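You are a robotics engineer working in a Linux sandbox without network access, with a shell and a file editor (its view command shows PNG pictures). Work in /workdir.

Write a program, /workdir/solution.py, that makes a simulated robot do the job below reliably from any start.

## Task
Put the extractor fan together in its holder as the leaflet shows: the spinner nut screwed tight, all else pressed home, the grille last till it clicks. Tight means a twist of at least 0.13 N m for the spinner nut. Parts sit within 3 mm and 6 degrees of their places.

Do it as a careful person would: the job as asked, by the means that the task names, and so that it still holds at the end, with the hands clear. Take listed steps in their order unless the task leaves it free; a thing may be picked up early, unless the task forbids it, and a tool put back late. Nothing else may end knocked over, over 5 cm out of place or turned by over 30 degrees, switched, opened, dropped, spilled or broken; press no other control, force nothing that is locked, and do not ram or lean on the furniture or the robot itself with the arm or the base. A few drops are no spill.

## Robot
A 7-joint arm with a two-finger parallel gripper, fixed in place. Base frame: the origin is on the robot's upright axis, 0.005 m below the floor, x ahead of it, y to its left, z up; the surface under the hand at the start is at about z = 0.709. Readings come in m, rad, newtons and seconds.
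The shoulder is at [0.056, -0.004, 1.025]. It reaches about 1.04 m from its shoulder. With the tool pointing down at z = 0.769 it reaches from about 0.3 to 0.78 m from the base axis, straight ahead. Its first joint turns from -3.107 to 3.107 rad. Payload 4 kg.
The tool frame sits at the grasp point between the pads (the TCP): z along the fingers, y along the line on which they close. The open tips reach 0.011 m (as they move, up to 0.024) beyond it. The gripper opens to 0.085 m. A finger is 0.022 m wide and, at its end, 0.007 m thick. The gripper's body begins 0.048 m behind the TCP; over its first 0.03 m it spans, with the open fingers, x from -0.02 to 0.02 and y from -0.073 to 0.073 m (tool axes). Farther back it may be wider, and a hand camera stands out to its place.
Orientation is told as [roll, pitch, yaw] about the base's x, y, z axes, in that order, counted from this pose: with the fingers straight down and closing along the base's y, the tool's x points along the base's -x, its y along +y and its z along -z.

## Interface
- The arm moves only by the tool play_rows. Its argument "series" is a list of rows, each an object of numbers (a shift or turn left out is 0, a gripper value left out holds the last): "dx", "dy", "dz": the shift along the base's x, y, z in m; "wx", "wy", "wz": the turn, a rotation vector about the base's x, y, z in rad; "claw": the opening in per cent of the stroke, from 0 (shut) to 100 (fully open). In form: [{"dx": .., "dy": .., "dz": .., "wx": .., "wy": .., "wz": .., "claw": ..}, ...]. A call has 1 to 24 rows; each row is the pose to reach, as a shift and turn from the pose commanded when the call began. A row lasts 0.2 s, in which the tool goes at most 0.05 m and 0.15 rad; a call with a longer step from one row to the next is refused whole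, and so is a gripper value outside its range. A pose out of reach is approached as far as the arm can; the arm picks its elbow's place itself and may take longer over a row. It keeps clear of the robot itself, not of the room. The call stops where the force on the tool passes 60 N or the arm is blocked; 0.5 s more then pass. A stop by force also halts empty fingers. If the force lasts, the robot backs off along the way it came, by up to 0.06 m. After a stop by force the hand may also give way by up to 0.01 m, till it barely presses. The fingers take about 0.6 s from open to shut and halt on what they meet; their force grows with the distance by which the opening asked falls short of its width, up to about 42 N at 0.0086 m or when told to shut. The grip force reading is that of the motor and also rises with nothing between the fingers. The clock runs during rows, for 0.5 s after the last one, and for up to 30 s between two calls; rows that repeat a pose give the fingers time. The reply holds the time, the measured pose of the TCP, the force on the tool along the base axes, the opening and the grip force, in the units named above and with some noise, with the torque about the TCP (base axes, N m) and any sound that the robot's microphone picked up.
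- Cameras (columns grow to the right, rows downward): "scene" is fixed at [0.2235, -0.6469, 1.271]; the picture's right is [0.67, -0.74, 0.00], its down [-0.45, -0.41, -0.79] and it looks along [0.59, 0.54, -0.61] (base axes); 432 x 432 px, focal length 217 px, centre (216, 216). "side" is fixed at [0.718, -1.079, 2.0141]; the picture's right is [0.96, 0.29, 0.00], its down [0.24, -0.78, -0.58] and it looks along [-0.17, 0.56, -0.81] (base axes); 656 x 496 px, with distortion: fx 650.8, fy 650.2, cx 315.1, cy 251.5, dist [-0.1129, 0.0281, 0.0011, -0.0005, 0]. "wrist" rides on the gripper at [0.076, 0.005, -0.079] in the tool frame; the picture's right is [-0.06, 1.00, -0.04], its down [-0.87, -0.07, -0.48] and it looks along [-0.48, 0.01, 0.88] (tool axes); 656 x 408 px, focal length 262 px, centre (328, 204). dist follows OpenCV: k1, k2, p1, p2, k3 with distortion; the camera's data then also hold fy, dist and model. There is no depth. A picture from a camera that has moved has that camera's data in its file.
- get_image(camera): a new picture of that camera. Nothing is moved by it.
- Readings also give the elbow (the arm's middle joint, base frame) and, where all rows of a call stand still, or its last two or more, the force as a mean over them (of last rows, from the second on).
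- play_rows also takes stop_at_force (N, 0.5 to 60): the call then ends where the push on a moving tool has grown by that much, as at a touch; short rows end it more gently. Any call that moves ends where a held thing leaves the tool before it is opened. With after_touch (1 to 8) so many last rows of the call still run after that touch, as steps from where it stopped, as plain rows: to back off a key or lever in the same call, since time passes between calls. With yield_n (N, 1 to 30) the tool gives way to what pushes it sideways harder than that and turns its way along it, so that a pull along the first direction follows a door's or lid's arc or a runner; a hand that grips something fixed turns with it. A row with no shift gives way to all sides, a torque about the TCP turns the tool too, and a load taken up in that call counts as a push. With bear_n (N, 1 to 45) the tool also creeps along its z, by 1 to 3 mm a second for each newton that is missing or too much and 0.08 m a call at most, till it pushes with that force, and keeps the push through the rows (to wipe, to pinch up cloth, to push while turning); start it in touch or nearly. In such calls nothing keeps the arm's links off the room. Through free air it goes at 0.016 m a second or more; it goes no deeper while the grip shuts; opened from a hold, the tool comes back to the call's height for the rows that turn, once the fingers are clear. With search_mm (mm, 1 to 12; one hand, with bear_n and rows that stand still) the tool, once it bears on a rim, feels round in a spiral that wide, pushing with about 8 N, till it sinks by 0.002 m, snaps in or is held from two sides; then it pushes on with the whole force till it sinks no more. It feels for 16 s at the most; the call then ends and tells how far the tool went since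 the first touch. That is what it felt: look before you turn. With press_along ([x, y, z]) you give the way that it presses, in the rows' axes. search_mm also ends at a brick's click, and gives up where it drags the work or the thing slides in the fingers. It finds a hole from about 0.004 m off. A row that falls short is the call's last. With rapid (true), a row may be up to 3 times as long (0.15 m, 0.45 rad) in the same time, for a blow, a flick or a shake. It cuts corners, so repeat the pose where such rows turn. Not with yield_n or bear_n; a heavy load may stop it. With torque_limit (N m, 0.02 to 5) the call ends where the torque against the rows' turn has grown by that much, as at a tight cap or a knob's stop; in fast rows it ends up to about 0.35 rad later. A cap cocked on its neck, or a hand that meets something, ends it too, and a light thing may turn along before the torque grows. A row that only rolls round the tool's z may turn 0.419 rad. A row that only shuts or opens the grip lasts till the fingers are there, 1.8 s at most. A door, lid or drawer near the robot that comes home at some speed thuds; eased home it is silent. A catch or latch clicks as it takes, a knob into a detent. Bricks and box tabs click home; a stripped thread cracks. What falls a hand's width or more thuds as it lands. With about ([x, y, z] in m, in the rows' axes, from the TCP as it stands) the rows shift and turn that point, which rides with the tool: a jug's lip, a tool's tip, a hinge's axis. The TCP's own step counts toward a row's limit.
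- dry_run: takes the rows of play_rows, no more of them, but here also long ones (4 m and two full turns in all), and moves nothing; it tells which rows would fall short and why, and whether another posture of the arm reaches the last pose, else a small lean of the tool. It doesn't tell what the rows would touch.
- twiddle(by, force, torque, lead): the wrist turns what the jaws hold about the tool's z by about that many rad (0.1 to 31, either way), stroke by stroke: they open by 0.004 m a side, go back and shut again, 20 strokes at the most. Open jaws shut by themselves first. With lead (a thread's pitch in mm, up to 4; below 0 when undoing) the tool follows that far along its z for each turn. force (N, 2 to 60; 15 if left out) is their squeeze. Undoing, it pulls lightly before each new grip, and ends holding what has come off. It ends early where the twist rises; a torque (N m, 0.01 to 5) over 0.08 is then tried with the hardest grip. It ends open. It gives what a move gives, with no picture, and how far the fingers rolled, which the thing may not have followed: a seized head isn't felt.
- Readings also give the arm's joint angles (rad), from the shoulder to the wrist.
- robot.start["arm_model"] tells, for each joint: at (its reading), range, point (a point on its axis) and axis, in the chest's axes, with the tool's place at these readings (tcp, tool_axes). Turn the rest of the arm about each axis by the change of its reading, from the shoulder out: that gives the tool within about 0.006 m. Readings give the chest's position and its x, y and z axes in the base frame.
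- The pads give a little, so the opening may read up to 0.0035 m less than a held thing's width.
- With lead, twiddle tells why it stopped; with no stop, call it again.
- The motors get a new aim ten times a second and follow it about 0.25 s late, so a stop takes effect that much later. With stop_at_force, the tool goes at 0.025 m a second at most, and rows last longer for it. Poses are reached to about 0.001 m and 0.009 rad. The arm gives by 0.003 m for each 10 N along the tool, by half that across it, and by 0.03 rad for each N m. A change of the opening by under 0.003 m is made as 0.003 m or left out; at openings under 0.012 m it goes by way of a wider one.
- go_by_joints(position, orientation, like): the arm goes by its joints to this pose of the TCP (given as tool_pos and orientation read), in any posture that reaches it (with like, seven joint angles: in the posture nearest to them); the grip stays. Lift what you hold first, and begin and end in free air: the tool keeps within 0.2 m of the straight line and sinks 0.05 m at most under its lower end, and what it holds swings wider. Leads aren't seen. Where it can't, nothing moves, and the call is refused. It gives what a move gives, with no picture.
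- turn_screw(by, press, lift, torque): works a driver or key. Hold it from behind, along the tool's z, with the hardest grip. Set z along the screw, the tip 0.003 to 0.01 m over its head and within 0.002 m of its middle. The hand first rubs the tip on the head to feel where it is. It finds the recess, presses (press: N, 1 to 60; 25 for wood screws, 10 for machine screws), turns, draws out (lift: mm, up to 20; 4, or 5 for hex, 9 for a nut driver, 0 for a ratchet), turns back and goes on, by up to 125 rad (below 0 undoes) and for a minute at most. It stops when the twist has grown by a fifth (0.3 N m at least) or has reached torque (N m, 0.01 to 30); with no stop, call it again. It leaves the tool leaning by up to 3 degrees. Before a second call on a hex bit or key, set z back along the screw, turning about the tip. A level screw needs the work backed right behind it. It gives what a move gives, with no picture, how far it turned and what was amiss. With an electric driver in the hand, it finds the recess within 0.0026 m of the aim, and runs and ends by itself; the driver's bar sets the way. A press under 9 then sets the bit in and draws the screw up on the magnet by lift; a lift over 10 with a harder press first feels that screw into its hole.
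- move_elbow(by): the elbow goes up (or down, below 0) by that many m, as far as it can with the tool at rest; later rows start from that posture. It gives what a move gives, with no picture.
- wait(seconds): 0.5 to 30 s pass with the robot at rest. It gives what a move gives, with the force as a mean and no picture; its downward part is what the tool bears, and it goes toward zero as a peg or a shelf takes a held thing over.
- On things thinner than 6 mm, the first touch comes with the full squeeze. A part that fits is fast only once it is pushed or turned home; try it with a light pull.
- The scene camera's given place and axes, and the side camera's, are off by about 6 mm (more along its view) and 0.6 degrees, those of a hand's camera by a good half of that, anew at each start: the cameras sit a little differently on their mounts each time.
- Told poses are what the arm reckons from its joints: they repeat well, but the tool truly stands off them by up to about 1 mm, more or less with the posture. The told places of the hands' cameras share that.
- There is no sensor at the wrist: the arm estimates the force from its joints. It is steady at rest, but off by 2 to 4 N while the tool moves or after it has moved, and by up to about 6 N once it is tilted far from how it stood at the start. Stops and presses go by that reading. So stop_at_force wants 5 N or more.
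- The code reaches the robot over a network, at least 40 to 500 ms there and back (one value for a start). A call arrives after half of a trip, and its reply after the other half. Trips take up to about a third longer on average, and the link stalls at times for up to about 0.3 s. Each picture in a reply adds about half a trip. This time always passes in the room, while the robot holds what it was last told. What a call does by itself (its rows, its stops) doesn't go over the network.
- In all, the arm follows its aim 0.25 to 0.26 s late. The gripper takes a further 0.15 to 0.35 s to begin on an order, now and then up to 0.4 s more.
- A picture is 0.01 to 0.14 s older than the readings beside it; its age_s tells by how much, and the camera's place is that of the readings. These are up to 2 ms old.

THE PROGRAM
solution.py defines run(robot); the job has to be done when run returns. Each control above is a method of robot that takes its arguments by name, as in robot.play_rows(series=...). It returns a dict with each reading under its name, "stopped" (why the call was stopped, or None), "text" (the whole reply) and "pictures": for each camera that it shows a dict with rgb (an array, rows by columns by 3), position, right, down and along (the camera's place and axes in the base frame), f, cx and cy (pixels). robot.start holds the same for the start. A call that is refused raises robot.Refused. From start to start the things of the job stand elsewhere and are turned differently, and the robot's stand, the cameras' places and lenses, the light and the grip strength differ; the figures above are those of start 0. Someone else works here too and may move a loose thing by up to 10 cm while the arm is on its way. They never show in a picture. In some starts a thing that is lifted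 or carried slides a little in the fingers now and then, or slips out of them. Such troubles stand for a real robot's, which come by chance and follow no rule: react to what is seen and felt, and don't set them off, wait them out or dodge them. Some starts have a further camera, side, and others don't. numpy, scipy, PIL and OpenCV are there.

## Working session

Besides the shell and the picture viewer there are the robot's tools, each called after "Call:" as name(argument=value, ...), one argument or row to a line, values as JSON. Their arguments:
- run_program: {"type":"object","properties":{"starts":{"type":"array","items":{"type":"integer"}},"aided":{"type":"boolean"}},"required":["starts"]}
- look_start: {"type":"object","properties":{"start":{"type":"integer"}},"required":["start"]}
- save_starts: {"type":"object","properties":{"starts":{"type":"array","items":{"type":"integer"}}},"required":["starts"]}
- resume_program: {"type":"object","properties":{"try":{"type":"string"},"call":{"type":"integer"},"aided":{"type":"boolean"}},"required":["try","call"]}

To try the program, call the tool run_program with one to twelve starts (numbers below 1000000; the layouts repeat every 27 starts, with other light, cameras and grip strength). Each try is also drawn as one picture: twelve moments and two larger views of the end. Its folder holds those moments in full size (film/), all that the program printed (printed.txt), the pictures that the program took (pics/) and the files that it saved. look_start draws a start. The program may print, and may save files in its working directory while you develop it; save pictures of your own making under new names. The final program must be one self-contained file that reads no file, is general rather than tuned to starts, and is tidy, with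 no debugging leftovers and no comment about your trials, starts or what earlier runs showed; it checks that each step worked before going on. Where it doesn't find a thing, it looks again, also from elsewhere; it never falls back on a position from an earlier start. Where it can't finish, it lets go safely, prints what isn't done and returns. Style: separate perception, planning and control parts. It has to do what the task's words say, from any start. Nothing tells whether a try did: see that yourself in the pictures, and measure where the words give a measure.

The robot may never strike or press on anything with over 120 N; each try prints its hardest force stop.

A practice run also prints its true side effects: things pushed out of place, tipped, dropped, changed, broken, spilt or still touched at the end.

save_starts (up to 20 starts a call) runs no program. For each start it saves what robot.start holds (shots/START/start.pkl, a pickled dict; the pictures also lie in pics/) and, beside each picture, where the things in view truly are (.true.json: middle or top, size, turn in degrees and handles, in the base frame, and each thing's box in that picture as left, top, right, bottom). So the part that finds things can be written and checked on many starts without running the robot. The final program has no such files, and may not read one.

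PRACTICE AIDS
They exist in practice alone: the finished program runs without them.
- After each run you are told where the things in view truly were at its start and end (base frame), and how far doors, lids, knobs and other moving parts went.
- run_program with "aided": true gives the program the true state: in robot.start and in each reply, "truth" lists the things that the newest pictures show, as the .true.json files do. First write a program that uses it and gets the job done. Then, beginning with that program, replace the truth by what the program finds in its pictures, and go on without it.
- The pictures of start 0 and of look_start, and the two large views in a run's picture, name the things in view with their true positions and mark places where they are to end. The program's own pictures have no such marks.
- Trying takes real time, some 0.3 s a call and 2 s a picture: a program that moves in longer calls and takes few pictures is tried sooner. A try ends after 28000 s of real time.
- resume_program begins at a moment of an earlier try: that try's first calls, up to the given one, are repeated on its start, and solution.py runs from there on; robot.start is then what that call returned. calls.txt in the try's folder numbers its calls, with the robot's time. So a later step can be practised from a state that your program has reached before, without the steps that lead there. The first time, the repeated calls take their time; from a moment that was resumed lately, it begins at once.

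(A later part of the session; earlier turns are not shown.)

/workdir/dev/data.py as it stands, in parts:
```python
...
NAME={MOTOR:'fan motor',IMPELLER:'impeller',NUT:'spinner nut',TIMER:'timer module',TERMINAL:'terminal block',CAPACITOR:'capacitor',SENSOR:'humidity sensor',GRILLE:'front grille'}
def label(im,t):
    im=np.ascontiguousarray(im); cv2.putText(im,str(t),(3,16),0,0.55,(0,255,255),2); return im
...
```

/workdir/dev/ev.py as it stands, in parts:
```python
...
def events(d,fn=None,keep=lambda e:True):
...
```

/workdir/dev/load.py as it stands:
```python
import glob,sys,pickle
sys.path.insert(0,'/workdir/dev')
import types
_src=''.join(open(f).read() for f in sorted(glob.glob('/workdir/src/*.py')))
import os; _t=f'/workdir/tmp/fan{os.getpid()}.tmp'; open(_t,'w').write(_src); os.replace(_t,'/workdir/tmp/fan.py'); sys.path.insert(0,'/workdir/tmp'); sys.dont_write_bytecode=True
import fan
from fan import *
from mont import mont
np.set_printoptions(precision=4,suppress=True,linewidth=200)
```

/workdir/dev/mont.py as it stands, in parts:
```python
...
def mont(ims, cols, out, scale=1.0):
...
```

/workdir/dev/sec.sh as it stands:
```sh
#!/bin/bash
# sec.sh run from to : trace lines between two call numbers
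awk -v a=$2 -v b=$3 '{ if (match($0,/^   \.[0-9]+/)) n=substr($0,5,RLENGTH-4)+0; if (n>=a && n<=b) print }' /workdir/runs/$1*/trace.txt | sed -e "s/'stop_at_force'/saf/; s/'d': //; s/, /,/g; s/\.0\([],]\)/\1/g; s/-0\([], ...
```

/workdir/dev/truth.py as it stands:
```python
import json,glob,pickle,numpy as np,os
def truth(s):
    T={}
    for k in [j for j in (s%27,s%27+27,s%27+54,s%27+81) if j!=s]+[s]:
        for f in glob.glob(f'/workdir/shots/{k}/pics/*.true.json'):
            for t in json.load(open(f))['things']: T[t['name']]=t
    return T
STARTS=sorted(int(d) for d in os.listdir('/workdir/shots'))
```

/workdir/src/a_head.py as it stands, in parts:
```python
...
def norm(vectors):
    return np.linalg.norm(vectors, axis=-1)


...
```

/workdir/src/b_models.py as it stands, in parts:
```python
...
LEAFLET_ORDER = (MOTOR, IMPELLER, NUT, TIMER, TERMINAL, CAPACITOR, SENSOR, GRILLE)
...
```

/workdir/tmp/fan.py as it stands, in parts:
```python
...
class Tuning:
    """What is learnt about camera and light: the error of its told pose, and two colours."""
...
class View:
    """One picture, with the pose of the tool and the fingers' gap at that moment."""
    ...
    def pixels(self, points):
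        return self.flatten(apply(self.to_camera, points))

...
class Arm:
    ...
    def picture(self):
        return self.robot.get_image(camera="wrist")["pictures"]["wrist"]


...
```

Call:
run_program(
  starts=[123,124,125,126,127,129,130,131,133],
  aided=true,
)

```text
start 123: the program ran to its end; ended at 388 s after 191 calls; force stops 0; side effects: none; picture: runs/022_start123/film.png
truly, at the start (base frame, m): capacitor middle [0.216, -0.576, 0.737], turned 8.0 degrees; humidity sensor middle [0.3, -0.285, 0.737], turned -172.0 degrees; fan motor middle [0.129, -0.592, 0.743], turned -92.0 degrees; impeller middle [0.166, -0.378, 0.738], turned -160.0 degrees; spinner nut middle [0.119, -0.746, 0.735], turned 127.0 degrees; timer module middle [0.098, -0.468, 0.732], turned -120.0 degrees; terminal block middle [0.512, -0.109, 0.732], turned -83.0 degrees; front grille middle [0.639, -0.37, 0.749], turned -44.0 degrees; fan housing middle [0.325, -0.464, 0.766], turned -139.0 degrees
truly, at the end (base frame, m): capacitor middle [0.216, -0.576, 0.737], turned 8.0 degrees; humidity sensor middle [0.3, -0.285, 0.737], turned -172.0 degrees; fan motor middle [0.341, -0.451, 0.776], turned -168.0 degrees; impeller middle [0.166, -0.378, 0.738], turned -160.0 degrees; spinner nut middle [0.119, -0.746, 0.735], turned 127.0 degrees; timer module middle [0.098, -0.468, 0.732], turned -120.0 degrees; terminal block middle [0.512, -0.109, 0.732], turned -83.0 degrees; front grille middle [0.639, -0.37, 0.749], turned -44.0 degrees

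start 124: the program ran to its end; ended at 264 s after 98 calls; force stops 0; side effects: none; picture: runs/022_start124/film.png
truly, at the start (base frame, m): capacitor middle [0.169, -0.551, 0.778], turned 99.0 degrees; humidity sensor middle [0.265, -0.319, 0.778], turned -105.0 degrees; fan motor middle [0.118, -0.514, 0.786], turned -103.0 degrees; impeller middle [0.088, -0.713, 0.78], turned -111.0 degrees; spinner nut middle [0.638, -0.25, 0.776], turned 131.0 degrees; timer module middle [0.256, -0.59, 0.774], turned -29.0 degrees; terminal block middle [0.306, -0.247, 0.774], turned -85.0 degrees; front grille middle [0.498, -0.276, 0.79], turned 133.0 degrees; fan housing middle [0.37, -0.456, 0.806], turned -130.0 degrees
truly, at the end (base frame, m): capacitor middle [0.169, -0.551, 0.778], turned 99.0 degrees; humidity sensor middle [0.265, -0.319, 0.778], turned -105.0 degrees; fan motor middle [0.37, -0.455, 0.81], turned 7.0 degrees; impeller middle [0.088, -0.713, 0.78], turned -111.0 degrees; timer module middle [0.256, -0.59, 0.774], turned -29.0 degrees; terminal block middle [0.306, -0.247, 0.774], turned -85.0 degrees; front grille middle [0.498, -0.276, 0.79], turned 133.0 degrees; fan housing middle [0.37, -0.456, 0.806], turned -130.0 degrees; leaflet middle [0.499, -0.736, 0.913], turned -132.0 degrees

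start 125: the program ran to its end; ended at 2261 s after 925 calls; force stops 0; side effects: none; picture: runs/022_start125/film.png
truly, at the start (base frame, m): capacitor middle [0.711, 0.211, 0.691], turned -67.0 degrees; humidity sensor middle [0.531, 0.231, 0.691], turned 169.0 degrees; fan motor middle [0.622, -0.488, 0.699], turned 146.0 degrees; impeller middle [0.444, -0.221, 0.692], turned 129.0 degrees; spinner nut middle [0.554, -0.339, 0.689], turned 66.0 degrees; timer module middle [0.484, -0.389, 0.688], turned -43.0 degrees; terminal block middle [0.445, -0.482, 0.688], turned 16.0 degrees; front grille middle [0.573, 0.1, 0.701], turned -137.0 degrees; fan housing middle [0.606, -0.162, 0.715], turned -96.0 degrees; leaflet middle [0.822, -0.148, 0.799], turned -93.0 degrees
truly, at the end (base frame, m): capacitor middle [0.665, -0.168, 0.752], turned -96.0 degrees; humidity sensor middle [0.436, -0.245, 0.691], turned 86.0 degrees; fan motor middle [0.606, -0.162, 0.718], turned 137.0 degrees; impeller middle [0.606, -0.162, 0.732], turned 91.0 degrees; spinner nut middle [0.606, -0.162, 0.752], turned 174.0 degrees; timer module middle [0.6, -0.22, 0.752], turned 84.0 degrees; terminal block middle [0.612, -0.103, 0.751], turned 84.0 degrees; front grille middle [0.603, -0.159, 0.769], turned 173.0 degrees; fan housing middle [0.606, -0.162, 0.715], turned -96.0 degrees; leaflet middle [0.822, -0.148, 0.799], turned -93.0 degrees

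start 126: the program ran to its end; ended at 321 s after 112 calls; force stops 0; side effects: none; picture: runs/022_start126/film.png
truly, at the start (base frame, m): capacitor middle [0.114, -0.646, 0.768], turned -128.0 degrees; humidity sensor middle [0.454, -0.254, 0.768], turned -135.0 degrees; fan motor middle [0.337, -0.616, 0.776], turned -38.0 degrees; impeller middle [0.283, -0.463, 0.769], turned -173.0 degrees; spinner nut middle [0.194, -0.528, 0.766], turned 109.0 degrees; timer module middle [0.627, -0.095, 0.764], turned -78.0 degrees; terminal block middle [0.355, -0.799, 0.764], turned -20.0 degrees; front grille middle [0.649, -0.289, 0.779], turned 1.0 degrees
truly, at the end (base frame, m): capacitor middle [0.114, -0.646, 0.768], turned -128.0 degrees; humidity sensor middle [0.454, -0.254, 0.768], turned -135.0 degrees; fan motor middle [0.244, -0.638, 0.793], turned 145.0 degrees; impeller middle [0.283, -0.463, 0.769], turned -173.0 degrees; spinner nut middle [0.194, -0.528, 0.766], turned 109.0 degrees; timer module middle [0.627, -0.095, 0.764], turned -78.0 degrees; terminal block middle [0.355, -0.799, 0.764], turned -20.0 degrees; front grille middle [0.649, -0.289, 0.779], turned 1.0 degrees; fan housing middle [0.452, -0.524, 0.795], turned -136.0 degrees

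start 127: the program ran to its end; ended at 1513 s after 609 calls; force stops 0; side effects: none; picture: runs/022_start127/film.png
truly, at the start (base frame, m): capacitor middle [0.599, 0.047, 0.718], turned 55.0 degrees; humidity sensor middle [0.428, -0.493, 0.718], turned -170.0 degrees; fan motor middle [0.343, -0.109, 0.725], turned 98.0 degrees; impeller middle [0.385, -0.419, 0.719], turned -104.0 degrees; spinner nut middle [0.395, 0.274, 0.716], turned -101.0 degrees; timer module middle [0.428, -0.293, 0.715], turned 28.0 degrees; terminal block middle [0.302, -0.464, 0.715], turned -96.0 degrees; front grille middle [0.463, 0.079, 0.729], turned -112.0 degrees; fan housing middle [0.506, -0.129, 0.743], turned -96.0 degrees; leaflet middle [0.76, -0.171, 0.835], turned -111.0 degrees
truly, at the end (base frame, m): capacitor middle [0.565, -0.135, 0.781], turned 84.0 degrees; humidity sensor middle [0.447, -0.122, 0.781], turned -146.0 degrees; fan motor middle [0.506, -0.128, 0.746], turned -175.0 degrees; impeller middle [0.506, -0.128, 0.76], turned -139.0 degrees; spinner nut middle [0.506, -0.128, 0.781], turned 6.0 degrees; timer module middle [0.5, -0.188, 0.781], turned -96.0 degrees; terminal block middle [0.512, -0.069, 0.78], turned 84.0 degrees; front grille middle [0.506, -0.128, 0.799], turned -98.0 degrees; leaflet middle [0.76, -0.171, 0.835], turned -111.0 degrees; fan housing middle [0.506, -0.128, 0.743], turned -96.0 degrees

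start 129: the program ran to its end; ended at 1587 s after 681 calls; force stops 0; side effects: none; picture: runs/022_start129/film.png
truly, at the start (base frame, m): capacitor middle [0.077, -0.728, 0.639], turned 133.0 degrees; humidity sensor middle [0.504, -0.14, 0.639], turned 48.0 degrees; fan motor middle [0.098, -0.408, 0.648], turned -167.0 degrees; impeller middle [0.085, -0.544, 0.641], turned 20.0 degrees; spinner nut middle [0.161, -0.666, 0.637], turned 73.0 degrees; timer module middle [0.026, -0.621, 0.636], turned -154.0 degrees; terminal block middle [0.337, -0.153, 0.636], turned -5.0 degrees; front grille middle [0.391, -0.306, 0.651], turned -162.0 degrees; fan housing middle [0.242, -0.49, 0.666], turned -137.0 degrees
truly, at the end (base frame, m): capacitor middle [0.286, -0.538, 0.706], turned 43.0 degrees; humidity sensor middle [0.197, -0.442, 0.706], turned -68.0 degrees; fan motor middle [0.242, -0.49, 0.669], turned 81.0 degrees; impeller middle [0.242, -0.49, 0.684], turned 68.0 degrees; spinner nut middle [0.242, -0.49, 0.707], turned 31.0 degrees; timer module middle [0.194, -0.534, 0.707], turned 43.0 degrees; terminal block middle [0.289, -0.445, 0.706], turned 43.0 degrees; front grille middle [0.247, -0.479, 0.725], turned 134.0 degrees; leaflet middle [0.455, -0.597, 0.752], turned -139.0 degrees; fan housing middle [0.242, -0.49, 0.666], turned -137.0 degrees

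start 130: the program ran to its end; ended at 2032 s after 911 calls; force stops 0; side effects: none; picture: runs/022_start130/film.png
truly, at the start (base frame, m): capacitor middle [0.373, -0.666, 0.799], turned -121.0 degrees; humidity sensor middle [0.14, -0.6, 0.799], turned 154.0 degrees; fan motor middle [0.281, -0.665, 0.807], turned -96.0 degrees; impeller middle [0.213, -0.432, 0.8], turned -13.0 degrees; spinner nut middle [0.668, -0.153, 0.796], turned -132.0 degrees; timer module middle [0.367, -0.304, 0.794], turned 49.0 degrees; terminal block middle [0.649, -0.345, 0.794], turned -69.0 degrees; front grille middle [0.509, -0.23, 0.812], turned 148.0 degrees
truly, at the end (base frame, m): capacitor middle [0.491, -0.549, 0.878], turned -136.0 degrees; humidity sensor middle [0.389, -0.446, 0.878], turned 178.0 degrees; fan motor middle [0.44, -0.498, 0.834], turned 28.0 degrees; impeller middle [0.44, -0.498, 0.852], turned 12.0 degrees; spinner nut middle [0.44, -0.498, 0.879], turned -161.0 degrees; timer module middle [0.388, -0.548, 0.878], turned -136.0 degrees; terminal block middle [0.357, -0.26, 0.794], turned 97.0 degrees; front grille middle [0.491, -0.355, 0.855], turned 160.0 degrees; fan housing middle [0.44, -0.498, 0.83], turned -136.0 degrees; leaflet middle [0.612, -0.731, 0.94], turned -116.0 degrees

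start 131: the program ran to its end; ended at 1126 s after 461 calls; force stops 0; side effects: none; picture: runs/022_start131/film.png
truly, at the start (base frame, m): capacitor middle [0.732, -0.027, 0.818], turned -113.0 degrees; humidity sensor middle [0.749, -0.162, 0.818], turned -23.0 degrees; fan motor middle [0.015, -0.536, 0.826], turned -142.0 degrees; impeller middle [0.288, -0.213, 0.819], turned 134.0 degrees; spinner nut middle [0.325, -0.415, 0.815], turned -164.0 degrees; timer module middle [0.313, -0.504, 0.813], turned -164.0 degrees; terminal block middle [0.169, -0.427, 0.813], turned 91.0 degrees; front grille middle [0.545, -0.044, 0.831], turned 42.0 degrees; fan housing middle [0.413, -0.326, 0.848], turned -140.0 degrees
truly, at the end (base frame, m): capacitor middle [0.457, -0.379, 0.894], turned -140.0 degrees; humidity sensor middle [0.399, -0.25, 0.89], turned -174.0 degrees; fan motor middle [0.412, -0.326, 0.852], turned 66.0 degrees; impeller middle [0.412, -0.326, 0.869], turned 179.0 degrees; spinner nut middle [0.412, -0.326, 0.903], turned -88.0 degrees; timer module middle [0.359, -0.37, 0.894], turned -140.0 degrees; terminal block middle [0.465, -0.281, 0.893], turned -140.0 degrees; front grille middle [0.482, -0.209, 0.874], turned -29.0 degrees; leaflet middle [0.563, -0.62, 0.949], turned -122.0 degrees; fan housing middle [0.412, -0.326, 0.848], turned -140.0 degrees

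start 133: the program ran to its end; ended at 1667 s after 579 calls; force stops 0; side effects: none; picture: runs/022_start133/film.png
truly, at the start (base frame, m): capacitor middle [0.261, -0.536, 0.642], turned 125.0 degrees; humidity sensor middle [0.659, -0.275, 0.642], turned 100.0 degrees; fan motor middle [0.097, -0.751, 0.651], turned 97.0 degrees; impeller middle [0.307, -0.353, 0.643], turned -158.0 degrees; spinner nut middle [0.382, -0.655, 0.64], turned -59.0 degrees; timer module middle [0.701, -0.104, 0.64], turned -174.0 degrees; terminal block middle [0.206, -0.593, 0.641], turned 173.0 degrees; front grille middle [0.511, -0.206, 0.652], turned -30.0 degrees
truly, at the end (base frame, m): capacitor middle [0.398, -0.491, 0.684], turned 14.0 degrees; humidity sensor middle [0.264, -0.395, 0.64], turned -180.0 degrees; fan motor middle [0.409, -0.466, 0.668], turned 119.0 degrees; impeller middle [0.409, -0.466, 0.681], turned -98.0 degrees; spinner nut middle [0.409, -0.466, 0.707], turned -36.0 degrees; timer module middle [0.385, -0.458, 0.688], turned 174.0 degrees; terminal block middle [0.43, -0.486, 0.684], turned -128.0 degrees; front grille middle [0.423, -0.431, 0.715], turned -43.0 degrees; fan housing middle [0.409, -0.466, 0.665], turned -129.0 degrees; leaflet middle [0.6, -0.721, 0.748], turned -133.0 degrees
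```

```bash
cd /workdir && sed -i 's/for x in notes\[:8\]+(\[.\.\.\..\]+notes\[-2:\] if len(notes)>10 else notes\[8:\]): print(.      .,x)/for x in [x for x in notes if "let go" not in x and "DROP" not in x][:int(__import__("os").environ.get("N",10))]: print("   ",re.sub(r"\\.0\\b|[\x27]","",x).replace(", ",","))/' dev/rep.py; N=30 python3 dev/rep.py 022
```

```text
022_start123 BAD t388 n191 cpu 77 mem 387 mot:rM
    .81 FALLEN motor None (true,[-21,1,-22],42)
    .91 motor: there is no way to look at it
    .105 motor: there is no way to look at it
    .119 motor: there is no way to look at it
    .133 motor: there is no way to look at it
    .147 motor: there is no way to look at it
    .161 motor: there is no way to look at it
    .175 motor: there is no way to look at it
    .189 motor: there is no way to look at it
    .191 IMPASSE the motor could not be fitted
    .191 Stopped,as the motor could not be fitted. Not fitted: motor,impeller,spinner nut,timer module,terminal block,capacitor,humidity sensor,grille
022_start124 BAD t263 n98 cpu 43 mem 389 mot:rM
    .69 heard thud
    .80 FALLEN motor None (true,[-0,-0,-27],0)
    .98 FALLEN motor None (true,[-0,-0,-27],0)
    .98 IMPASSE the motor is nowhere to be seen
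    .98 Stopped,as the motor is nowhere to be seen. Not fitted: motor,impeller,spinner nut,timer module,terminal block,capacitor,humidity sensor,grill
022_start125 OK  t2260 n925 cpu 191 mem 567 mot:rM! imp:MMP! spi:MMrMMrMtttP tim:rrrrMrrM! ter:rMrrrM! cap:MrMP hum:Mrrrrrrrrr gri:M
    .93 impeller: the fingers shut to 0 mm instead of 26.7 mm
    .124 FALLEN impeller ([1,-1,-8],1,s0.58,mouth) (true,[1,-1,-9],0)
    .163 FALLEN spinner nut ([160,57,-52],180,s0.42,table) (true,[161,56,-51],135)
    .177 spinner nut: it has slid too far in the fingers
    .221 spinner nut: it has slid too far in the fingers
    .245 spinner nut: it has slid too far in the fingers
    .343 timer module: it left the fingers
    .354 FALLEN timer module ([57,-109,-53],90,s0.60,table) (true,[57,-109,-54],90)
    .383 refused
    .406 heard thud
    .417 FALLEN timer module ([184,-13,-53],90,s0.68,table) (true,[185,-13,-54],90)
    .527 FALLEN terminal block ([-3,-27,-3],81,s0.72,askew) (true,[-1,-28,-4],98)
    .623 capacitor: it left the fingers
    .635 FALLEN capacitor ([-330,141,-50],0,s0.61,table) (true,[-329,141,-51],0)
    .715 FALLEN humidity sensor ([-32,-56,12],109,s0.44,askew) (true,[-32,-54,6],90)
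    .741 refused
    .742 refused
    .744 refused
    .746 refused
    .746 humidity sensor: go_by_joints was refused: it found no way there; nothing moved
    .782 humidity sensor: it is no longer where it was
    .878 IMPASSE the humidity sensor could not be fitted
    .906 FALLEN grille None (true,[-1,-2,27],4)
    .924 FALLEN grille None (true,[-1,-2,27],4)
    .924 IMPASSE the grille is nowhere to be seen
022_start126 BAD t321 n112 cpu 52 mem 385 mot:rrM
    .68 motor: it left the fingers
    .79 FALLEN motor None (true,[228,-61,-32],0)
    .97 FALLEN motor ([227,-61,-32],0,s0.44,table) (true,[228,-61,-32],0)
    .109 motor: it left the fingers
    .112 IMPASSE too many hunts
    .112 Stopped,as too many hunts. Not fitted: motor,impeller,spinner nut,timer module,terminal block,capacitor,humidity sensor,grille
022_start127 OK  t1513 n609 cpu 152 mem 499 mot:rrMM! imp:MrM! spi:MrMtttP tim:rM! ter:rMrrrM! cap:MP hum:MP gri:M
    .90 heard thud
    .101 FALLEN motor None (true,[115,20,-29],0)
    .168 FALLEN impeller ([-276,407,-51],180,s0.47,table) (true,[19,-2,5],29)
    .192 FALLEN impeller ([20,-2,5],29,s0.54,askew) (true,[19,-2,5],29)
    .265 FALLEN spinner nut ([-184,-35,-27],4,s0.50,askew) (true,[-184,-36,-26],0)
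    .326 refused
    .405 FALLEN terminal block ([-26,11,-4],87,s0.69,askew) (true,[-26,10,-3],94)
    .594 FALLEN grille None (true,[-1,-1,29],0)
    .608 IMPASSE the grille is nowhere to be seen
022_start129 OK  t1587 n681 cpu 158 mem 519 mot:rM! imp:MrM! spi:MtttP tim:rrMrM! ter:rrMrM! cap:rMMrrMP hum:MrMP gri:M
    .63 refused
    .114 FALLEN impeller ([20,-10,21],12,s0.50,askew) (true,[20,-11,20],12)
    .197 timer module: the hand ended 29 mm short of its aim
    .198 timer module: it left the fingers
    .209 FALLEN timer module ([289,-77,-59],90,s0.60,table) (true,[289,-76,-59],90)
    .247 heard thud
    .258 FALLEN timer module ([132,-19,-59],90,s0.55,table) (true,[132,-19,-59],90)
    .367 FALLEN terminal block ([-134,-110,-57],0,s0.70,table) (true,[-134,-110,-57],0)
    .441 capacitor: it left the fingers
    .452 FALLEN capacitor ([211,-20,-56],0,s0.65,table) (true,[210,-20,-56],0)
    .477 FALLEN capacitor ([235,34,-59],90,s0.60,table) (true,[235,34,-59],90)
    .584 FALLEN humidity sensor ([-49,-66,11],0,s0.61,askew) (true,[-50,-67,11],0)
    .666 FALLEN grille None (true,[-11,-4,30],4)
    .680 IMPASSE the grille is nowhere to be seen
022_start130 OK  t2032 n911 cpu 225 mem 493 mot:rrrrrM! imp:MrM! spi:MtttP tim:rrrMrrM! ter:rrMrrrr cap:rMrrMP hum:MMP gri:MMMMMMMMMM
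    .65 motor: it left the fingers
    .76 FALLEN motor ([221,-58,-58],90,s0.49,table) (true,[221,-59,-58],90)
    .86 motor: it left the fingers
    .97 FALLEN motor ([168,-23,-58],90,s0.51,table) (true,[169,-24,-58],90)
    .185 FALLEN impeller ([14,-20,14],1,s0.58,askew) (true,[14,-20,14],1)
    .290 timer module: it left the fingers
    .301 FALLEN timer module ([-109,-139,-53],33,s0.51,askew) (true,[-109,-140,-51],42)
    .341 FALLEN timer module ([91,-23,17],87,s0.65,askew) (true,[91,-24,18],89)
    .461 FALLEN terminal block ([-39,-8,9],33,s0.56,askew) (true,[-38,-8,7],140)
    .492 refused
    .516 terminal block: it left the fingers
    .527 FALLEN terminal block ([72,-200,-71],90,s0.62,table) (true,[72,-201,-71],90)
    .540 terminal block: it left the fingers
    .543 IMPASSE too many hunts
    .575 capacitor: the hand ended 56 mm short of its aim
    .576 capacitor: it left the fingers
    .587 FALLEN capacitor ([174,-17,-71],90,s0.46,table) (true,[174,-17,-71],90)
    .591 capacitor: it moved while being looked at,or does not lie flat
    .602 FALLEN capacitor ([173,-17,-71],90,s0.30,table) (true,[174,-17,-71],90)
    .702 capacitor: its top is 2 mm off
    .705 IMPASSE too many hunts
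    .720 heard thud
    .733 FALLEN humidity sensor ([131,-102,-66],0,s0.61,table) (true,[131,-102,-66],0)
    .788 grille: it left the fingers
    .799 FALLEN grille ([-237,-144,-53],0,s0.55,table) (true,[-236,-145,-53],0)
    .812 grille: it left the fingers
    .823 FALLEN grille ([-129,-64,-53],0,s0.31,table) (true,[-134,-69,-10],28)
    .831 grille: the hand ended 59 mm short of its aim
    .842 grille: the hand ended 60 mm short of its aim
    .853 grille: the hand ended 60 mm short of its aim
022_start131 OK  t1126 n461 cpu 158 mem 401 mot:rM! imp:M! spi:rMrtttttrttttt tim:rrM! ter:rM! cap:MP hum:rMrr gri:Mr
    .152 FALLEN spinner nut ([0,0,22],1,s0.56,mouth) (true,[0,0,22],0)
    .161 spinner nut: it does not come off its thread
    .172 FALLEN spinner nut ([0,-0,23],1,s0.58,mouth) (true,[-0,-0,22],0)
    .181 spinner nut: it does not come off its thread
    .184 IMPASSE too many hunts
    .379 FALLEN humidity sensor ([-1,-72,10],70,s0.32,askew) (true,[-33,-67,9],90)
    .382 humidity sensor: the hand ended 10 mm short of its aim
    .393 FALLEN humidity sensor ([-34,-70,11],124,s0.50,askew) (true,[-34,-69,9],90)
    .397 humidity sensor: the fingers shut to 0 mm instead of 16.7 mm
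    .400 IMPASSE too many hunts
    .427 FALLEN grille ([-107,-59,-51],0,s0.25,table) (true,[-116,-54,-1],29)
    .435 grille: the hand ended 56 mm short of its aim
    .442 grille: there is no way to take it
    .460 IMPASSE the grille is nowhere to be seen
022_start133 OK  t1666 n579 cpu 196 mem 511 mot:rM! imp:M! spi:rMrtttttrttttt tim:rrMrr ter:Mrr cap:M hum:Mrrrrrrrrr gri:M
    .155 FALLEN spinner nut ([-0,0,18],1,s0.59,mouth) (true,[0,-0,17],0)
    .164 spinner nut: it does not come off its thread
    .175 FALLEN spinner nut ([-1,-0,18],1,s0.51,mouth) (true,[0,-0,17],0)
    .184 spinner nut: it does not come off its thread
    .187 IMPASSE too many hunts
    .255 FALLEN timer module ([26,1,-2],90,s0.59,askew) (true,[26,2,-2],90)
    .259 timer module: the fingers shut to 0 mm instead of 50.7 mm
    .271 FALLEN timer module ([18,-15,0],90,s0.60,askew) (true,[18,-15,1],90)
    .275 timer module: the fingers shut to 23.7 mm instead of 50.7 mm
    .278 IMPASSE too many hunts
    .309 FALLEN terminal block ([2,28,-7],34,s0.50,askew) (true,[2,28,-6],93)
    .312 terminal block: the hand ended 15 mm short of its aim
    .325 FALLEN terminal block ([1,28,-7],79,s0.53,askew) (true,[2,27,-6],93)
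    .328 terminal block: the hand ended 15 mm short of its aim
    .331 IMPASSE too many hunts
    .359 FALLEN capacitor ([-633,171,-50],90,s0.28,table) (true,[26,6,-6],145)
    .363 capacitor: it moved while being looked at,or does not lie flat
    .375 FALLEN capacitor None (true,[26,6,-6],145)
    .393 capacitor: it moved while being looked at,or does not lie flat
    .396 IMPASSE too many hunts
    .424 FALLEN humidity sensor ([-122,-215,-50],90,s0.36,table) (true,[-123,-215,-50],91)
    .471 humidity sensor: it is no longer where it was
    .481 humidity sensor: it is no longer where it was
    .491 humidity sensor: it is no longer where it was
    .501 humidity sensor: it is no longer where it was
    .511 humidity sensor: it is no longer where it was
    .521 humidity sensor: it is no longer where it was
    .531 humidity sensor: it is no longer where it was
    .533 IMPASSE the humidity sensor could not be fitted
    .560 FALLEN grille None (true,[-36,-13,25],4)
```

```bash
cd /workdir
grep -h -B2 "left the tool" runs/022*/trace.txt | grep -v "pic\|HELD" | sed -e "s/'d': //; s/, /,/g; s/\.0\([],]\)/\1/g; s/^ *//" | cut -c1-130 | grep -B1 "left the tool" | grep -v '^--'; echo; dev/sec.sh 022_start125 84 94 | cut -c1-150; echo; dev/sec.sh 022_start131 153 162 | cut -c1-220
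```

```text
.342 go_b  t936 [471.6,-350.1,759] [-0.75,0.19,-3.06] F [-1,-0,-1] g47.1 
.343 go_b  t937 [472.9,-349.7,760.2] [-0.75,0.19,-3.06] F [-2,-0,-1] g11.7 the held thing left the tool
.622 play {[0,0,55]} t1505 [711.3,211.6,770.5] [-0,0,1.97] F [0,0,0] g14.1 
.623 go_b  t1507 [677.9,-108.9,811.6] [-0,-0,1.57] F [-0,-1,1] g0.0 the held thing left the tool
.67 go_b  t192 [192.2,-676.6,839.6] [-0.33,0.79,1.31] F [1,1,-3] g40.9 
.68 go_b  t194 [241.8,-627.5,835.2] [-0.03,1.07,1.88] F [1,2,0] g5.5 the held thing left the tool
.109 play {[0,0,55]} t316 [245.4,-638.3,875.8] [0,-0,2.09] F [-1,0,-1] g0.0 row 4: the held thing left the tool
.196 play {[0,0,55]} t561 [15.5,-625.1,709.2] [-0,-0.48,0.3] F [2,2,-2] g53.2 
.197 go_b  t564 [17.1,-610.6,700.5] [0,-0.27,0.75] F [2,1,-0] g37.2 the held thing left the tool
.441 play {[0,0,55]} t1076 [68.7,-596.4,716.6] [-0,0,-0.82] F [0,-1,-0] g0.0 row 4: the held thing left the tool
.64 play {[0,0,55]} t145 [239.4,-588.4,876.3] [0,-0.48,0.93] F [-1,0,-4] g43.6 
.65 go_b  t149 [241.5,-578.2,863.5] [-0,0,1.87] F [-2,0,-0] g5.2 the held thing left the tool
.85 play {[0,0,0]} t197 [239.8,-590.7,823] [0,-0,1.7] F [-0,1,1] g43.6 
.86 play {[0,0,55]} t199 [239.4,-590.4,877.5] [-0,0,1.7] F [1,-0,-0] g16.0 row 4: the held thing left the tool
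.289 go_b  t766 [298.1,-377.8,895.6] [-0.8,0.02,2.14] F [-1,1,-2] g59.2 
.290 go_b  t768 [292,-383.1,890.7] [-0.76,0.14,2.25] F [-1,1,-1] g7.6 the held thing left the tool
.515 go_b  t1257 [196,-324.2,865.1] [-0.35,0.18,-2.57] F [-2,0,-1] g44.0 
.516 go_b  t1260 [255.7,-411.6,862] [-0.03,1.06,-2.74] F [-1,-1,-1] g7.2 the held thing left the tool
.539 play {[0,0,55]} t1309 [250.7,-415.6,866.9] [0,-0.48,1.66] F [1,0,-1] g44.0 
.540 go_b  t1314 [251.7,-404.4,892.3] [-0.76,0.1,2.71] F [-1,2,-1] g0.0 the held thing left the tool
.574 play {[0,0,55]} t1377 [225,-564.3,876.8] [0,0.15,2.6] F [0,2,-1] g37.2 
.575 go_b  t1379 [309.6,-577.7,922.5] [0.02,0.16,2.54] F [-0,2,-0] g22.4 the held thing left the tool
.787 play {[0,0,55]} t1798 [510.1,-228.9,895.6] [0,0,2.59] F [0,1,-2] g26.4 row 4: the held thing left the tool
.811 go_b  t1851 [509.2,-227.7,949.3] [-0.01,0.06,2.59] F [-0,3,-1] g44.0 
.812 go_b  t1853 [497.9,-373,988.7] [0.01,0.06,2.46] F [-2,-2,-0] g0.0 the held thing left the tool

.84 play {[0,0,0]} t183 [604.5,-161.9,809.6] [0,0,2.78] F [1,0,2] g84.9 
.85 go_b  t190 [472.6,-191,838.3] [0,0.3,0.79] F [-1,0,1] g84.9 
.86 pic ([0.444,-0.221,0.692],129,0)
.87 go_b  t194 [446.8,-220.5,799.8] [0,-0.1,0] F [1,0,0] g84.9 
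.88 pic ([0.444,-0.221,0.692],129,0)
PLAN [443.9,-220.3,693] flips 0 mount pitch 0.0 w [26.7,44.7]
.89 play {[0,0,0]} t196 [446.8,-220.4,799.5] [0,-0.1,0] F [1,0,0] g44.7 
.90 go_b  t204 [444.3,-220.5,772.5] [0,0,2.52] F [2,-1,0] g44.7 
.91 pic ([0.444,-0.221,0.692],129,0)
.92 play {saf: 10,[-0.4,0.2,-54.7]} t207 [444,-220,718.1] [0,0,2.51] F [-1,0,2] g44.7 
.93 play {[0,0,0]} t208 [444,-220,718] [0,0,2.51] F [-1,0,2] g0.0 
impeller: the fingers shut to 0.0 mm instead of 26.7 mm
.94 play {[0,0,0]} t210 [444,-220,718.1] [0,0,2.51] F [-1,0,2] g8.1 

.153 play {[0,0,0]} t326 [394,-344.7,974.8] [0,0.1,-2.36] F [-2,2,0] g44.8 
.154 go_b  t328 [412.9,-326.2,975.3] [0.01,0.02,-1.57] F [-3,0,0] g44.8 
.155 play {saf: 10,[0,0.1,-54.7]} t331 [413,-326,920.7] [0.01,0.01,-1.57] F [0,1,1] g44.8 
.156 play {[0,0,0]} t333 [412.7,-325.9,921.2] [0.01,0.01,-1.57] F [-1,1,0] g27.3 
.157 twid {'by': -25,'force': 30,'torque': 0.8,'lead': -1.25} t349 [412.1,-326.1,921.8] [0,0.01,-1.81] F [-1,2,0] g40.0 the twist at the wrist rose to the torque asked for rolled: -0.698
.158 twid {'by': -25,'force': 30,'torque': 0.8,'lead': -1.25} t362 [412.1,-326.6,922] [0,0.01,-1.73] F [-1,1,0] g38.1 the twist at the wrist rose to the torque asked for rolled: -0.035
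.159 twid {'by': -25,'force': 30,'torque': 0.8,'lead': -1.25} t376 [412.2,-326.3,922.2] [0,0.01,-1.65] F [-1,1,-1] g38.1 the twist at the wrist rose to the torque asked for rolled: -0.035
.160 twid {'by': -25,'force': 30,'torque': 0.8,'lead': -1.25} t389 [412.3,-326.9,922.3] [0.01,0.01,-1.57] F [-1,2,1] g38.1 the twist at the wrist rose to the torque asked for rolled: -0.035
.161 twid {'by': -25,'force': 30,'torque': 0.8,'lead': -1.25} t402 [412.4,-327.1,922.6] [0.01,0.01,-1.49] F [0,2,0] g38.1 the twist at the wrist rose to the torque asked for rolled: -0.035
spinner nut: it does not come off its thread
.162 play {[0,0,0]} t404 [412.4,-327.1,922.6] [0.01,0.01,-1.49] F [0,2,0] g45.1 
```

```bash
cd /workdir && dev/sec.sh 022_start125 96 101 | grep pic; dev/sec.sh 022_start125 163 246 | grep "pic\|HELD\|PLAN\|nut" | cut -c1-150 | uniq -f1; echo; dev/sec.sh 022_start125 715 878 | grep "pic\|PLAN\|REF" | cut -c1-150 | uniq -f1 | head -24; echo;  dev/sec.sh 022_start133 424 482 | grep "pic\|PLAN\|MOVED" | cut -c1-150 | uniq -f1; echo; dev/sec.sh 022_start130 668 702 | cut -c1-120
```

```text
.98 pic ([0.442,-0.285,0.692],124,0)
.100 pic ([0.442,-0.285,0.692],124,0)
.163 pic ([0.646,-0.327,0.691],-69,135)
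FALLEN spinner nut ([160,57,-52],180,'s0.42','table') ('true',[161,56,-51],135)
.165 pic ([0.646,-0.327,0.691],-69,135)
PLAN [646.4,-325.1,689.7] flips 0 mount pitch 0.0 w [22.7,40.7]
.170 pic ([0.646,-0.327,0.691],-69,135)
.173 pic ([0.645,-0.327,0.691],-69,134,'inhand',[0,2,18])
HELD d [0.9,0,0] [0,0,0] s0.25
.177 pic ([0.605,-0.163,0.791],-44,134,'inhand',[1,2,18])
HELD d [-6,0,-0.1] [0,0,0] s0.32
spinner nut: it has slid too far in the fingers
.181 pic ([0.451,-0.149,0.747],-44,134,'inhand',[0,2,18])
HELD d [0,0,0] [0,0,0] s0.34
.189 pic ([0.451,-0.149,0.691],-44,135)
PLAN [451.8,-148.2,689.7] flips 2 ('to',[435,-273],1) pitch 28.0 w [22.7,40.7]
.194 pic ([0.451,-0.149,0.691],-44,135)
.201 pic ([0.434,-0.266,0.747],-40,133,'inhand',[-3,-1,23])
HELD d [-0.6,0,0.3] [0,0,0] s0.39
.209 pic ([0.434,-0.266,0.691],-41,135)
PLAN [433.6,-267.3,689.7] flips 0 mount pitch 0.0 w [22.7,40.7]
.214 pic ([0.434,-0.266,0.691],-41,135)
.217 pic ([0.434,-0.266,0.691],-41,135,'inhand',[0,-1,18])
HELD d [0,0,0] [0,0,0] s0.13
.221 pic ([0.605,-0.162,0.79],-16,135,'inhand',[0,0,19])
HELD d [-5,0,0.4] [0,0,0] s0.48
spinner nut: it has slid too far in the fingers
.225 pic ([0.451,-0.146,0.746],-16,135,'inhand',[0,-1,17])
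HELD d [0,0,-0.3] [0,0,0] s0.48
.233 pic ([0.451,-0.146,0.691],-13,135)
PLAN [451.9,-147.2,689.7] flips 0 mount pitch 0.0 w [22.7,40.7]
.238 pic ([0.451,-0.146,0.691],-13,135)
.241 pic ([0.451,-0.146,0.691],-13,134,'inhand',[0,-1,18])
HELD d [0.6,0,0] [0,0,0] s0.17
.245 pic ([0.605,-0.161,0.789],-19,134,'inhand',[1,0,18])
HELD d [-6,0,-0.2] [0,0,0] s0.43
spinner nut: it has slid too far in the fingers

.715 pic ([0.554,-0.123,0.748],66,90)
PLAN [552.5,-123.3,753.4] flips 1 ('to',[443,-113],1) pitch 19.0 w [14.2,25.2]
.723 pic ([0.452,-0.104,0.739],178,71,'inhand',[2,0,24])
.731 pic ([0.455,-0.106,0.688],-46,90)
PLAN [454.7,-105.6,688.4] flips 1 ('to',[456,-46],0) pitch 28.0 w [14.2,32.2]
.736 pic ([0.455,-0.106,0.688],-46,90)
.741 go_by_joints REFUSED it found no way there; nothing moved
.749 pic ([0.436,-0.243,0.744],-118,177,'inhand',[-2,-1,28])
.757 pic ([0.437,-0.244,0.691],-118,180)
PLAN [437,-243.2,691.6] flips 2 ('to',[439,-235],1) pitch 28.0 w [14.2,32.2]
.762 pic ([0.437,-0.244,0.691],-118,180)
.769 pic ([0.438,-0.225,0.742],180,90,'inhand',[-7,-1,25])
.777 pic ([0.435,-0.225,0.688],180,90)
PLAN [434,-227,691.6] flips 2 ('to',[435,-275],1) pitch 28.0 w [14.2,32.2]
.782 pic ([0.435,-0.225,0.688],180,90)
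PLAN [436.7,-224.6,688.4] flips 1 ('to',[437,-245],0) pitch 28.0 w [14.2,32.2]
.792 pic ([0.435,-0.225,0.688],180,90)
.797 pic ([0.436,-0.245,0.746],81,178,'inhand',[-1,0,26])
.805 pic ([0.436,-0.245,0.691],81,180)
PLAN [435.7,-244.2,691.6] flips 2 ('to',[439,-235],1) pitch 28.0 w [14.2,32.2]
.810 pic ([0.436,-0.245,0.691],81,180)
.817 pic ([0.438,-0.225,0.741],0,90,'inhand',[-7,0,25])
.825 pic ([0.44,-0.225,0.688],-1,90)
PLAN [440.2,-224.5,688.4] flips 1 ('to',[437,-245],0) pitch 28.0 w [14.2,32.2]

.424 pic ([0.321,-0.236,0.64],85,91)
PLAN [322,-236.9,639.5] flips 1 ('to',[350,-288],0) pitch 28.0 w [15,33]
.431 pic ([0.321,-0.236,0.64],85,91)
.437 pic ([0.35,-0.288,0.696],30,178,'inhand',[-3,0,26])
.446 pic ([0.35,-0.287,0.642],30,180)
PLAN [349.8,-287.1,641.9] flips 2 ('to',[261,-387],1) pitch 28.0 w [15,33]
.451 pic ([0.35,-0.287,0.642],30,180)
.458 pic ([0.261,-0.397,0.694],-176,90,'inhand',[-6,0,24])
.466 pic ([0.264,-0.395,0.64],-180,90)
PLAN [262.2,-392.3,641.9] flips 2 ('to',[261,-387],1) pitch 28.0 w [15,33]
.471 pic ([0.264,-0.395,0.64],-180,90)
MOVED humidity sensor s0.13
.476 pic ([0.264,-0.395,0.64],-180,90)
PLAN [263.6,-390.8,641.9] flips 2 ('to',[261,-387],1) pitch 28.0 w [15,33]
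.481 pic ([0.264,-0.395,0.64],-180,90)
MOVED humidity sensor s0.14

.668 play {[-2,1.9,-11]} t1604 [488.7,-546.3,901] [0,0.15,2.35] F [0,-1,25] g37.2 
.669 play {[-2.7,1.4,-11]} t1606 [488.5,-546.4,901] [0,0.15,2.35] F [3,4,39] g37.2 
.670 play {[1.3,4.7,-8.5]} t1607 [488.7,-546.6,900.8] [0,0.15,2.35] F [-1,3,4] g37.2 row 2: the arm was blocked
.671 play {[-2.7,3.5,-11.8]} t1608 [488.6,-546.4,900.8] [0,0.15,2.35] F [1,-2,14] g37.2 
.672 play {[-2.1,1.3,-10.7]} t1610 [488.5,-546.5,900.8] [0,0.15,2.35] F [3,2,25] g37.2 
.673 play {[0,3.5,-11]} t1611 [488.4,-546.2,900.8] [0,0.16,2.35] F [-1,-3,39] g37.2 
.674 play {[-3.6,-0.5,-8.3]} t1612 [488.4,-546.8,900.8] [0,0.15,2.35] F [-3,5,5] g37.2 row 2: the arm was blocked
.675 play {[-3.5,4.2,-12.3]} t1613 [488.2,-546.5,900.8] [0,0.15,2.35] F [3,0,15] g37.2 
.676 play {[-0.5,2.7,-10.8]} t1615 [488.1,-546.3,900.8] [0,0.15,2.35] F [0,-1,28] g37.2 
.677 play {[-3.1,1.4,-11.1]} t1616 [487.9,-546,900.8] [0,0.16,2.35] F [1,-3,35] g37.2 
.678 play {[-2.5,0.3,-10.5]} t1618 [488.2,-546.6,900.5] [0,0.15,2.35] F [0,6,4] g37.2 row 3: the arm was blocked
.679 play {[1.4,2.5,1.1]} t1618 [488.4,-545.6,900.8] [0,0.15,2.35] F [-1,0,2] g37.2 
.680 play {[0,0,0]} t1620 [490.1,-544,900.7] [0,0.14,2.35] F [0,1,0] g44.8 
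.681 play {[0,0,39.4]} t1621 [490.1,-544.5,940] [0,0.14,2.35] F [0,2,0] g44.8 
PRESS capacitor tcp expected 916.0
.682 play {[0,0,0]} t1623 [489.8,-544.4,940.5] [0,0.14,2.35] F [0,2,0] g0.0 
.683 go_b  t1624 [497.3,-554.1,935.7] [0,0.14,2.35] F [0,2,0] g0.0 
.684 play {[-0.3,-0.3,-1.8]} t1625 [496.8,-554.8,933.1] [0,0.16,2.35] F [0,2,0] g0.0 
.685 play {saf: 6,[0,0,-22.6]} t1628 [497.1,-554.9,917.7] [0,0.16,2.35] F [0,2,2] g0.0 row 12: F
.686 play {[-2,2.2,-11.4]} t1629 [496.9,-554.7,917.5] [0,0.15,2.35] F [3,-1,12] g0.0 
.687 play {[-1,1,-10.7]} t1631 [496.9,-554.7,917.5] [0,0.15,2.35] F [3,0,24] g0.0 
.688 play {[-0.7,1.8,-10.9]} t1632 [496.9,-554.7,917.4] [0,0.15,2.35] F [2,0,35] g0.0 
.689 play {[-1.4,1.2,-10.7]} t1633 [497.2,-555,917.8] [0,0.15,2.35] F [1,2,2] g0.0 row 3: the arm was blocked
.690 play {[-1.3,2.2,-11.2]} t1635 [496.8,-554.5,917.5] [0,0.15,2.35] F [2,0,13] g0.0 
.691 play {[-1.4,1.5,-11]} t1636 [496.8,-554.5,917.4] [0,0.15,2.35] F [2,0,23] g0.0 
.692 play {[-1.2,1.4,-10.9]} t1637 [496.8,-554.7,917.3] [0,0.14,2.35] F [1,2,36] g0.0 
.693 play {[-1.3,2.3,-10.4]} t1639 [497.2,-555,917.7] [0,0.14,2.35] F [0,2,2] g0.0 row 3: the arm was blocked
.694 play {[-1.7,2.3,-11.4]} t1640 [496.7,-554.4,917.4] [0,0.14,2.35] F [0,1,12] g0.0 
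.695 play {[-2,1.5,-11.2]} t1641 [496.7,-554.5,917.3] [0,0.14,2.35] F [2,0,25] g0.0 
.696 play {[-1,1.5,-10.9]} t1642 [496.7,-554.5,917.2] [0,0.13,2.35] F [0,0,36] g0.0 
.697 play {[-1.9,1.1,-10.4]} t1644 [497.1,-554.9,917.7] [0,0.14,2.35] F [1,2,4] g0.0 row 3: the arm was blocked
.698 play {[-1.1,2.6,-11.3]} t1645 [496.4,-554.2,917.3] [0,0.13,2.35] F [1,2,14] g0.0 
.699 play {[-1.1,2.2,-11.2]} t1646 [496.4,-554.3,917.2] [0,0.13,2.35] F [1,1,27] g0.0 
.700 play {[3.3,-4.3,19.5]} t1648 [497.5,-555.4,917.6] [0,0.13,2.35] F [-2,3,7] g0.0 
.701 play {[-0.2,-0.8,4.9]} t1650 [498.8,-556,919.4] [0,0.14,2.35] F [-1,4,-1] g0.0 
.702 play {[0,0,20.8]} t1651 [498.9,-556,940] [0,0.14,2.35] F [-2,2,0] g0.0 
capacitor: its top is 2.0 mm off
```

```bash
cd /workdir && cat dev/ev.py; cat > dev/crop.py <<'EOF'
"""crop.py part run:call ... -> tmp/m.png, crops round the true place"""
from data import *
part=[p for p in LEAFLET_ORDER if p.name.startswith(sys.argv[1])][0]; ims=[]; logs={}
for a in sys.argv[3:]:
    r,ns=a.split(':'); log=pickle.load(open(glob.glob(f'/workdir/runs/{r}*/log.pkl')[0],'rb'))[1]
    for n in map(int,ns.split(',')):
        d=log[n-1][2]; v=View(d['pictures']['wrist'],np.eye(4),0,Tuning())
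        c=np.array([t['centre'] for l in log[n-1:] if l[0]=='get_image' for t in l[2]['truth'] if t['name']==NAME[part]][0])
        u=v.pixels(c); k=100/(float(sys.argv[2])*v.focal/norm(v.eye-c))
        ims.append(label(cv2.warpAffine(v.picture['rgb'][...,::-1],np.array([[k,0,100-k*u[0]],[0,k,100-k*u[1]]]),(200,200),flags=cv2.INTER_CUBIC),n))
mont(ims,min(6,len(ims)),'/workdir/tmp/m.png')
EOF
for r in "022_start125 724 731" "022_start125 772 782" "022_start133 421 431" "022_start133 461 471"; do dev/sec.sh $r | grep pic | cut -d' ' -f1 | tr -d '.' | paste -sd, | sed "s/^/${r%% *}:/"; done > tmp/a.txt; python3 dev/crop.py hum 0.03 $(cat tmp/a.txt)
```

```text
from data import *
PARTS={p.name:p for p in LEAFLET_ORDER}
def runs(*pre): return sorted(d for a in pre for d in glob.glob(f'/workdir/runs/{a}*') if os.path.exists(d+'/events.pkl'))
def events(d,fn=None,keep=lambda e:True):
    E=[e for e in pickle.load(open(d+'/events.pkl','rb')) if fn in(None,e['fn']) and keep(e)]
    if not E: return
    st,log=pickle.load(open(d+'/log.pkl','rb'))
    for e in E:
        r=log[e['n']-1][2]; e=types.SimpleNamespace(**e); e.run=d.split('/')[-1].replace('_start','_')
        e.view=View(r['pictures']['wrist'],e.tool,e.gap,Tuning(*e.tuning)); e.kit=Kit(*e.kit); e.part=PARTS.get(e.part); e.log=log
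        e.truth={t['name']:t for t in r.get('truth',[])}; e.t=e.truth.get(NAME.get(e.part))
        yield e
```

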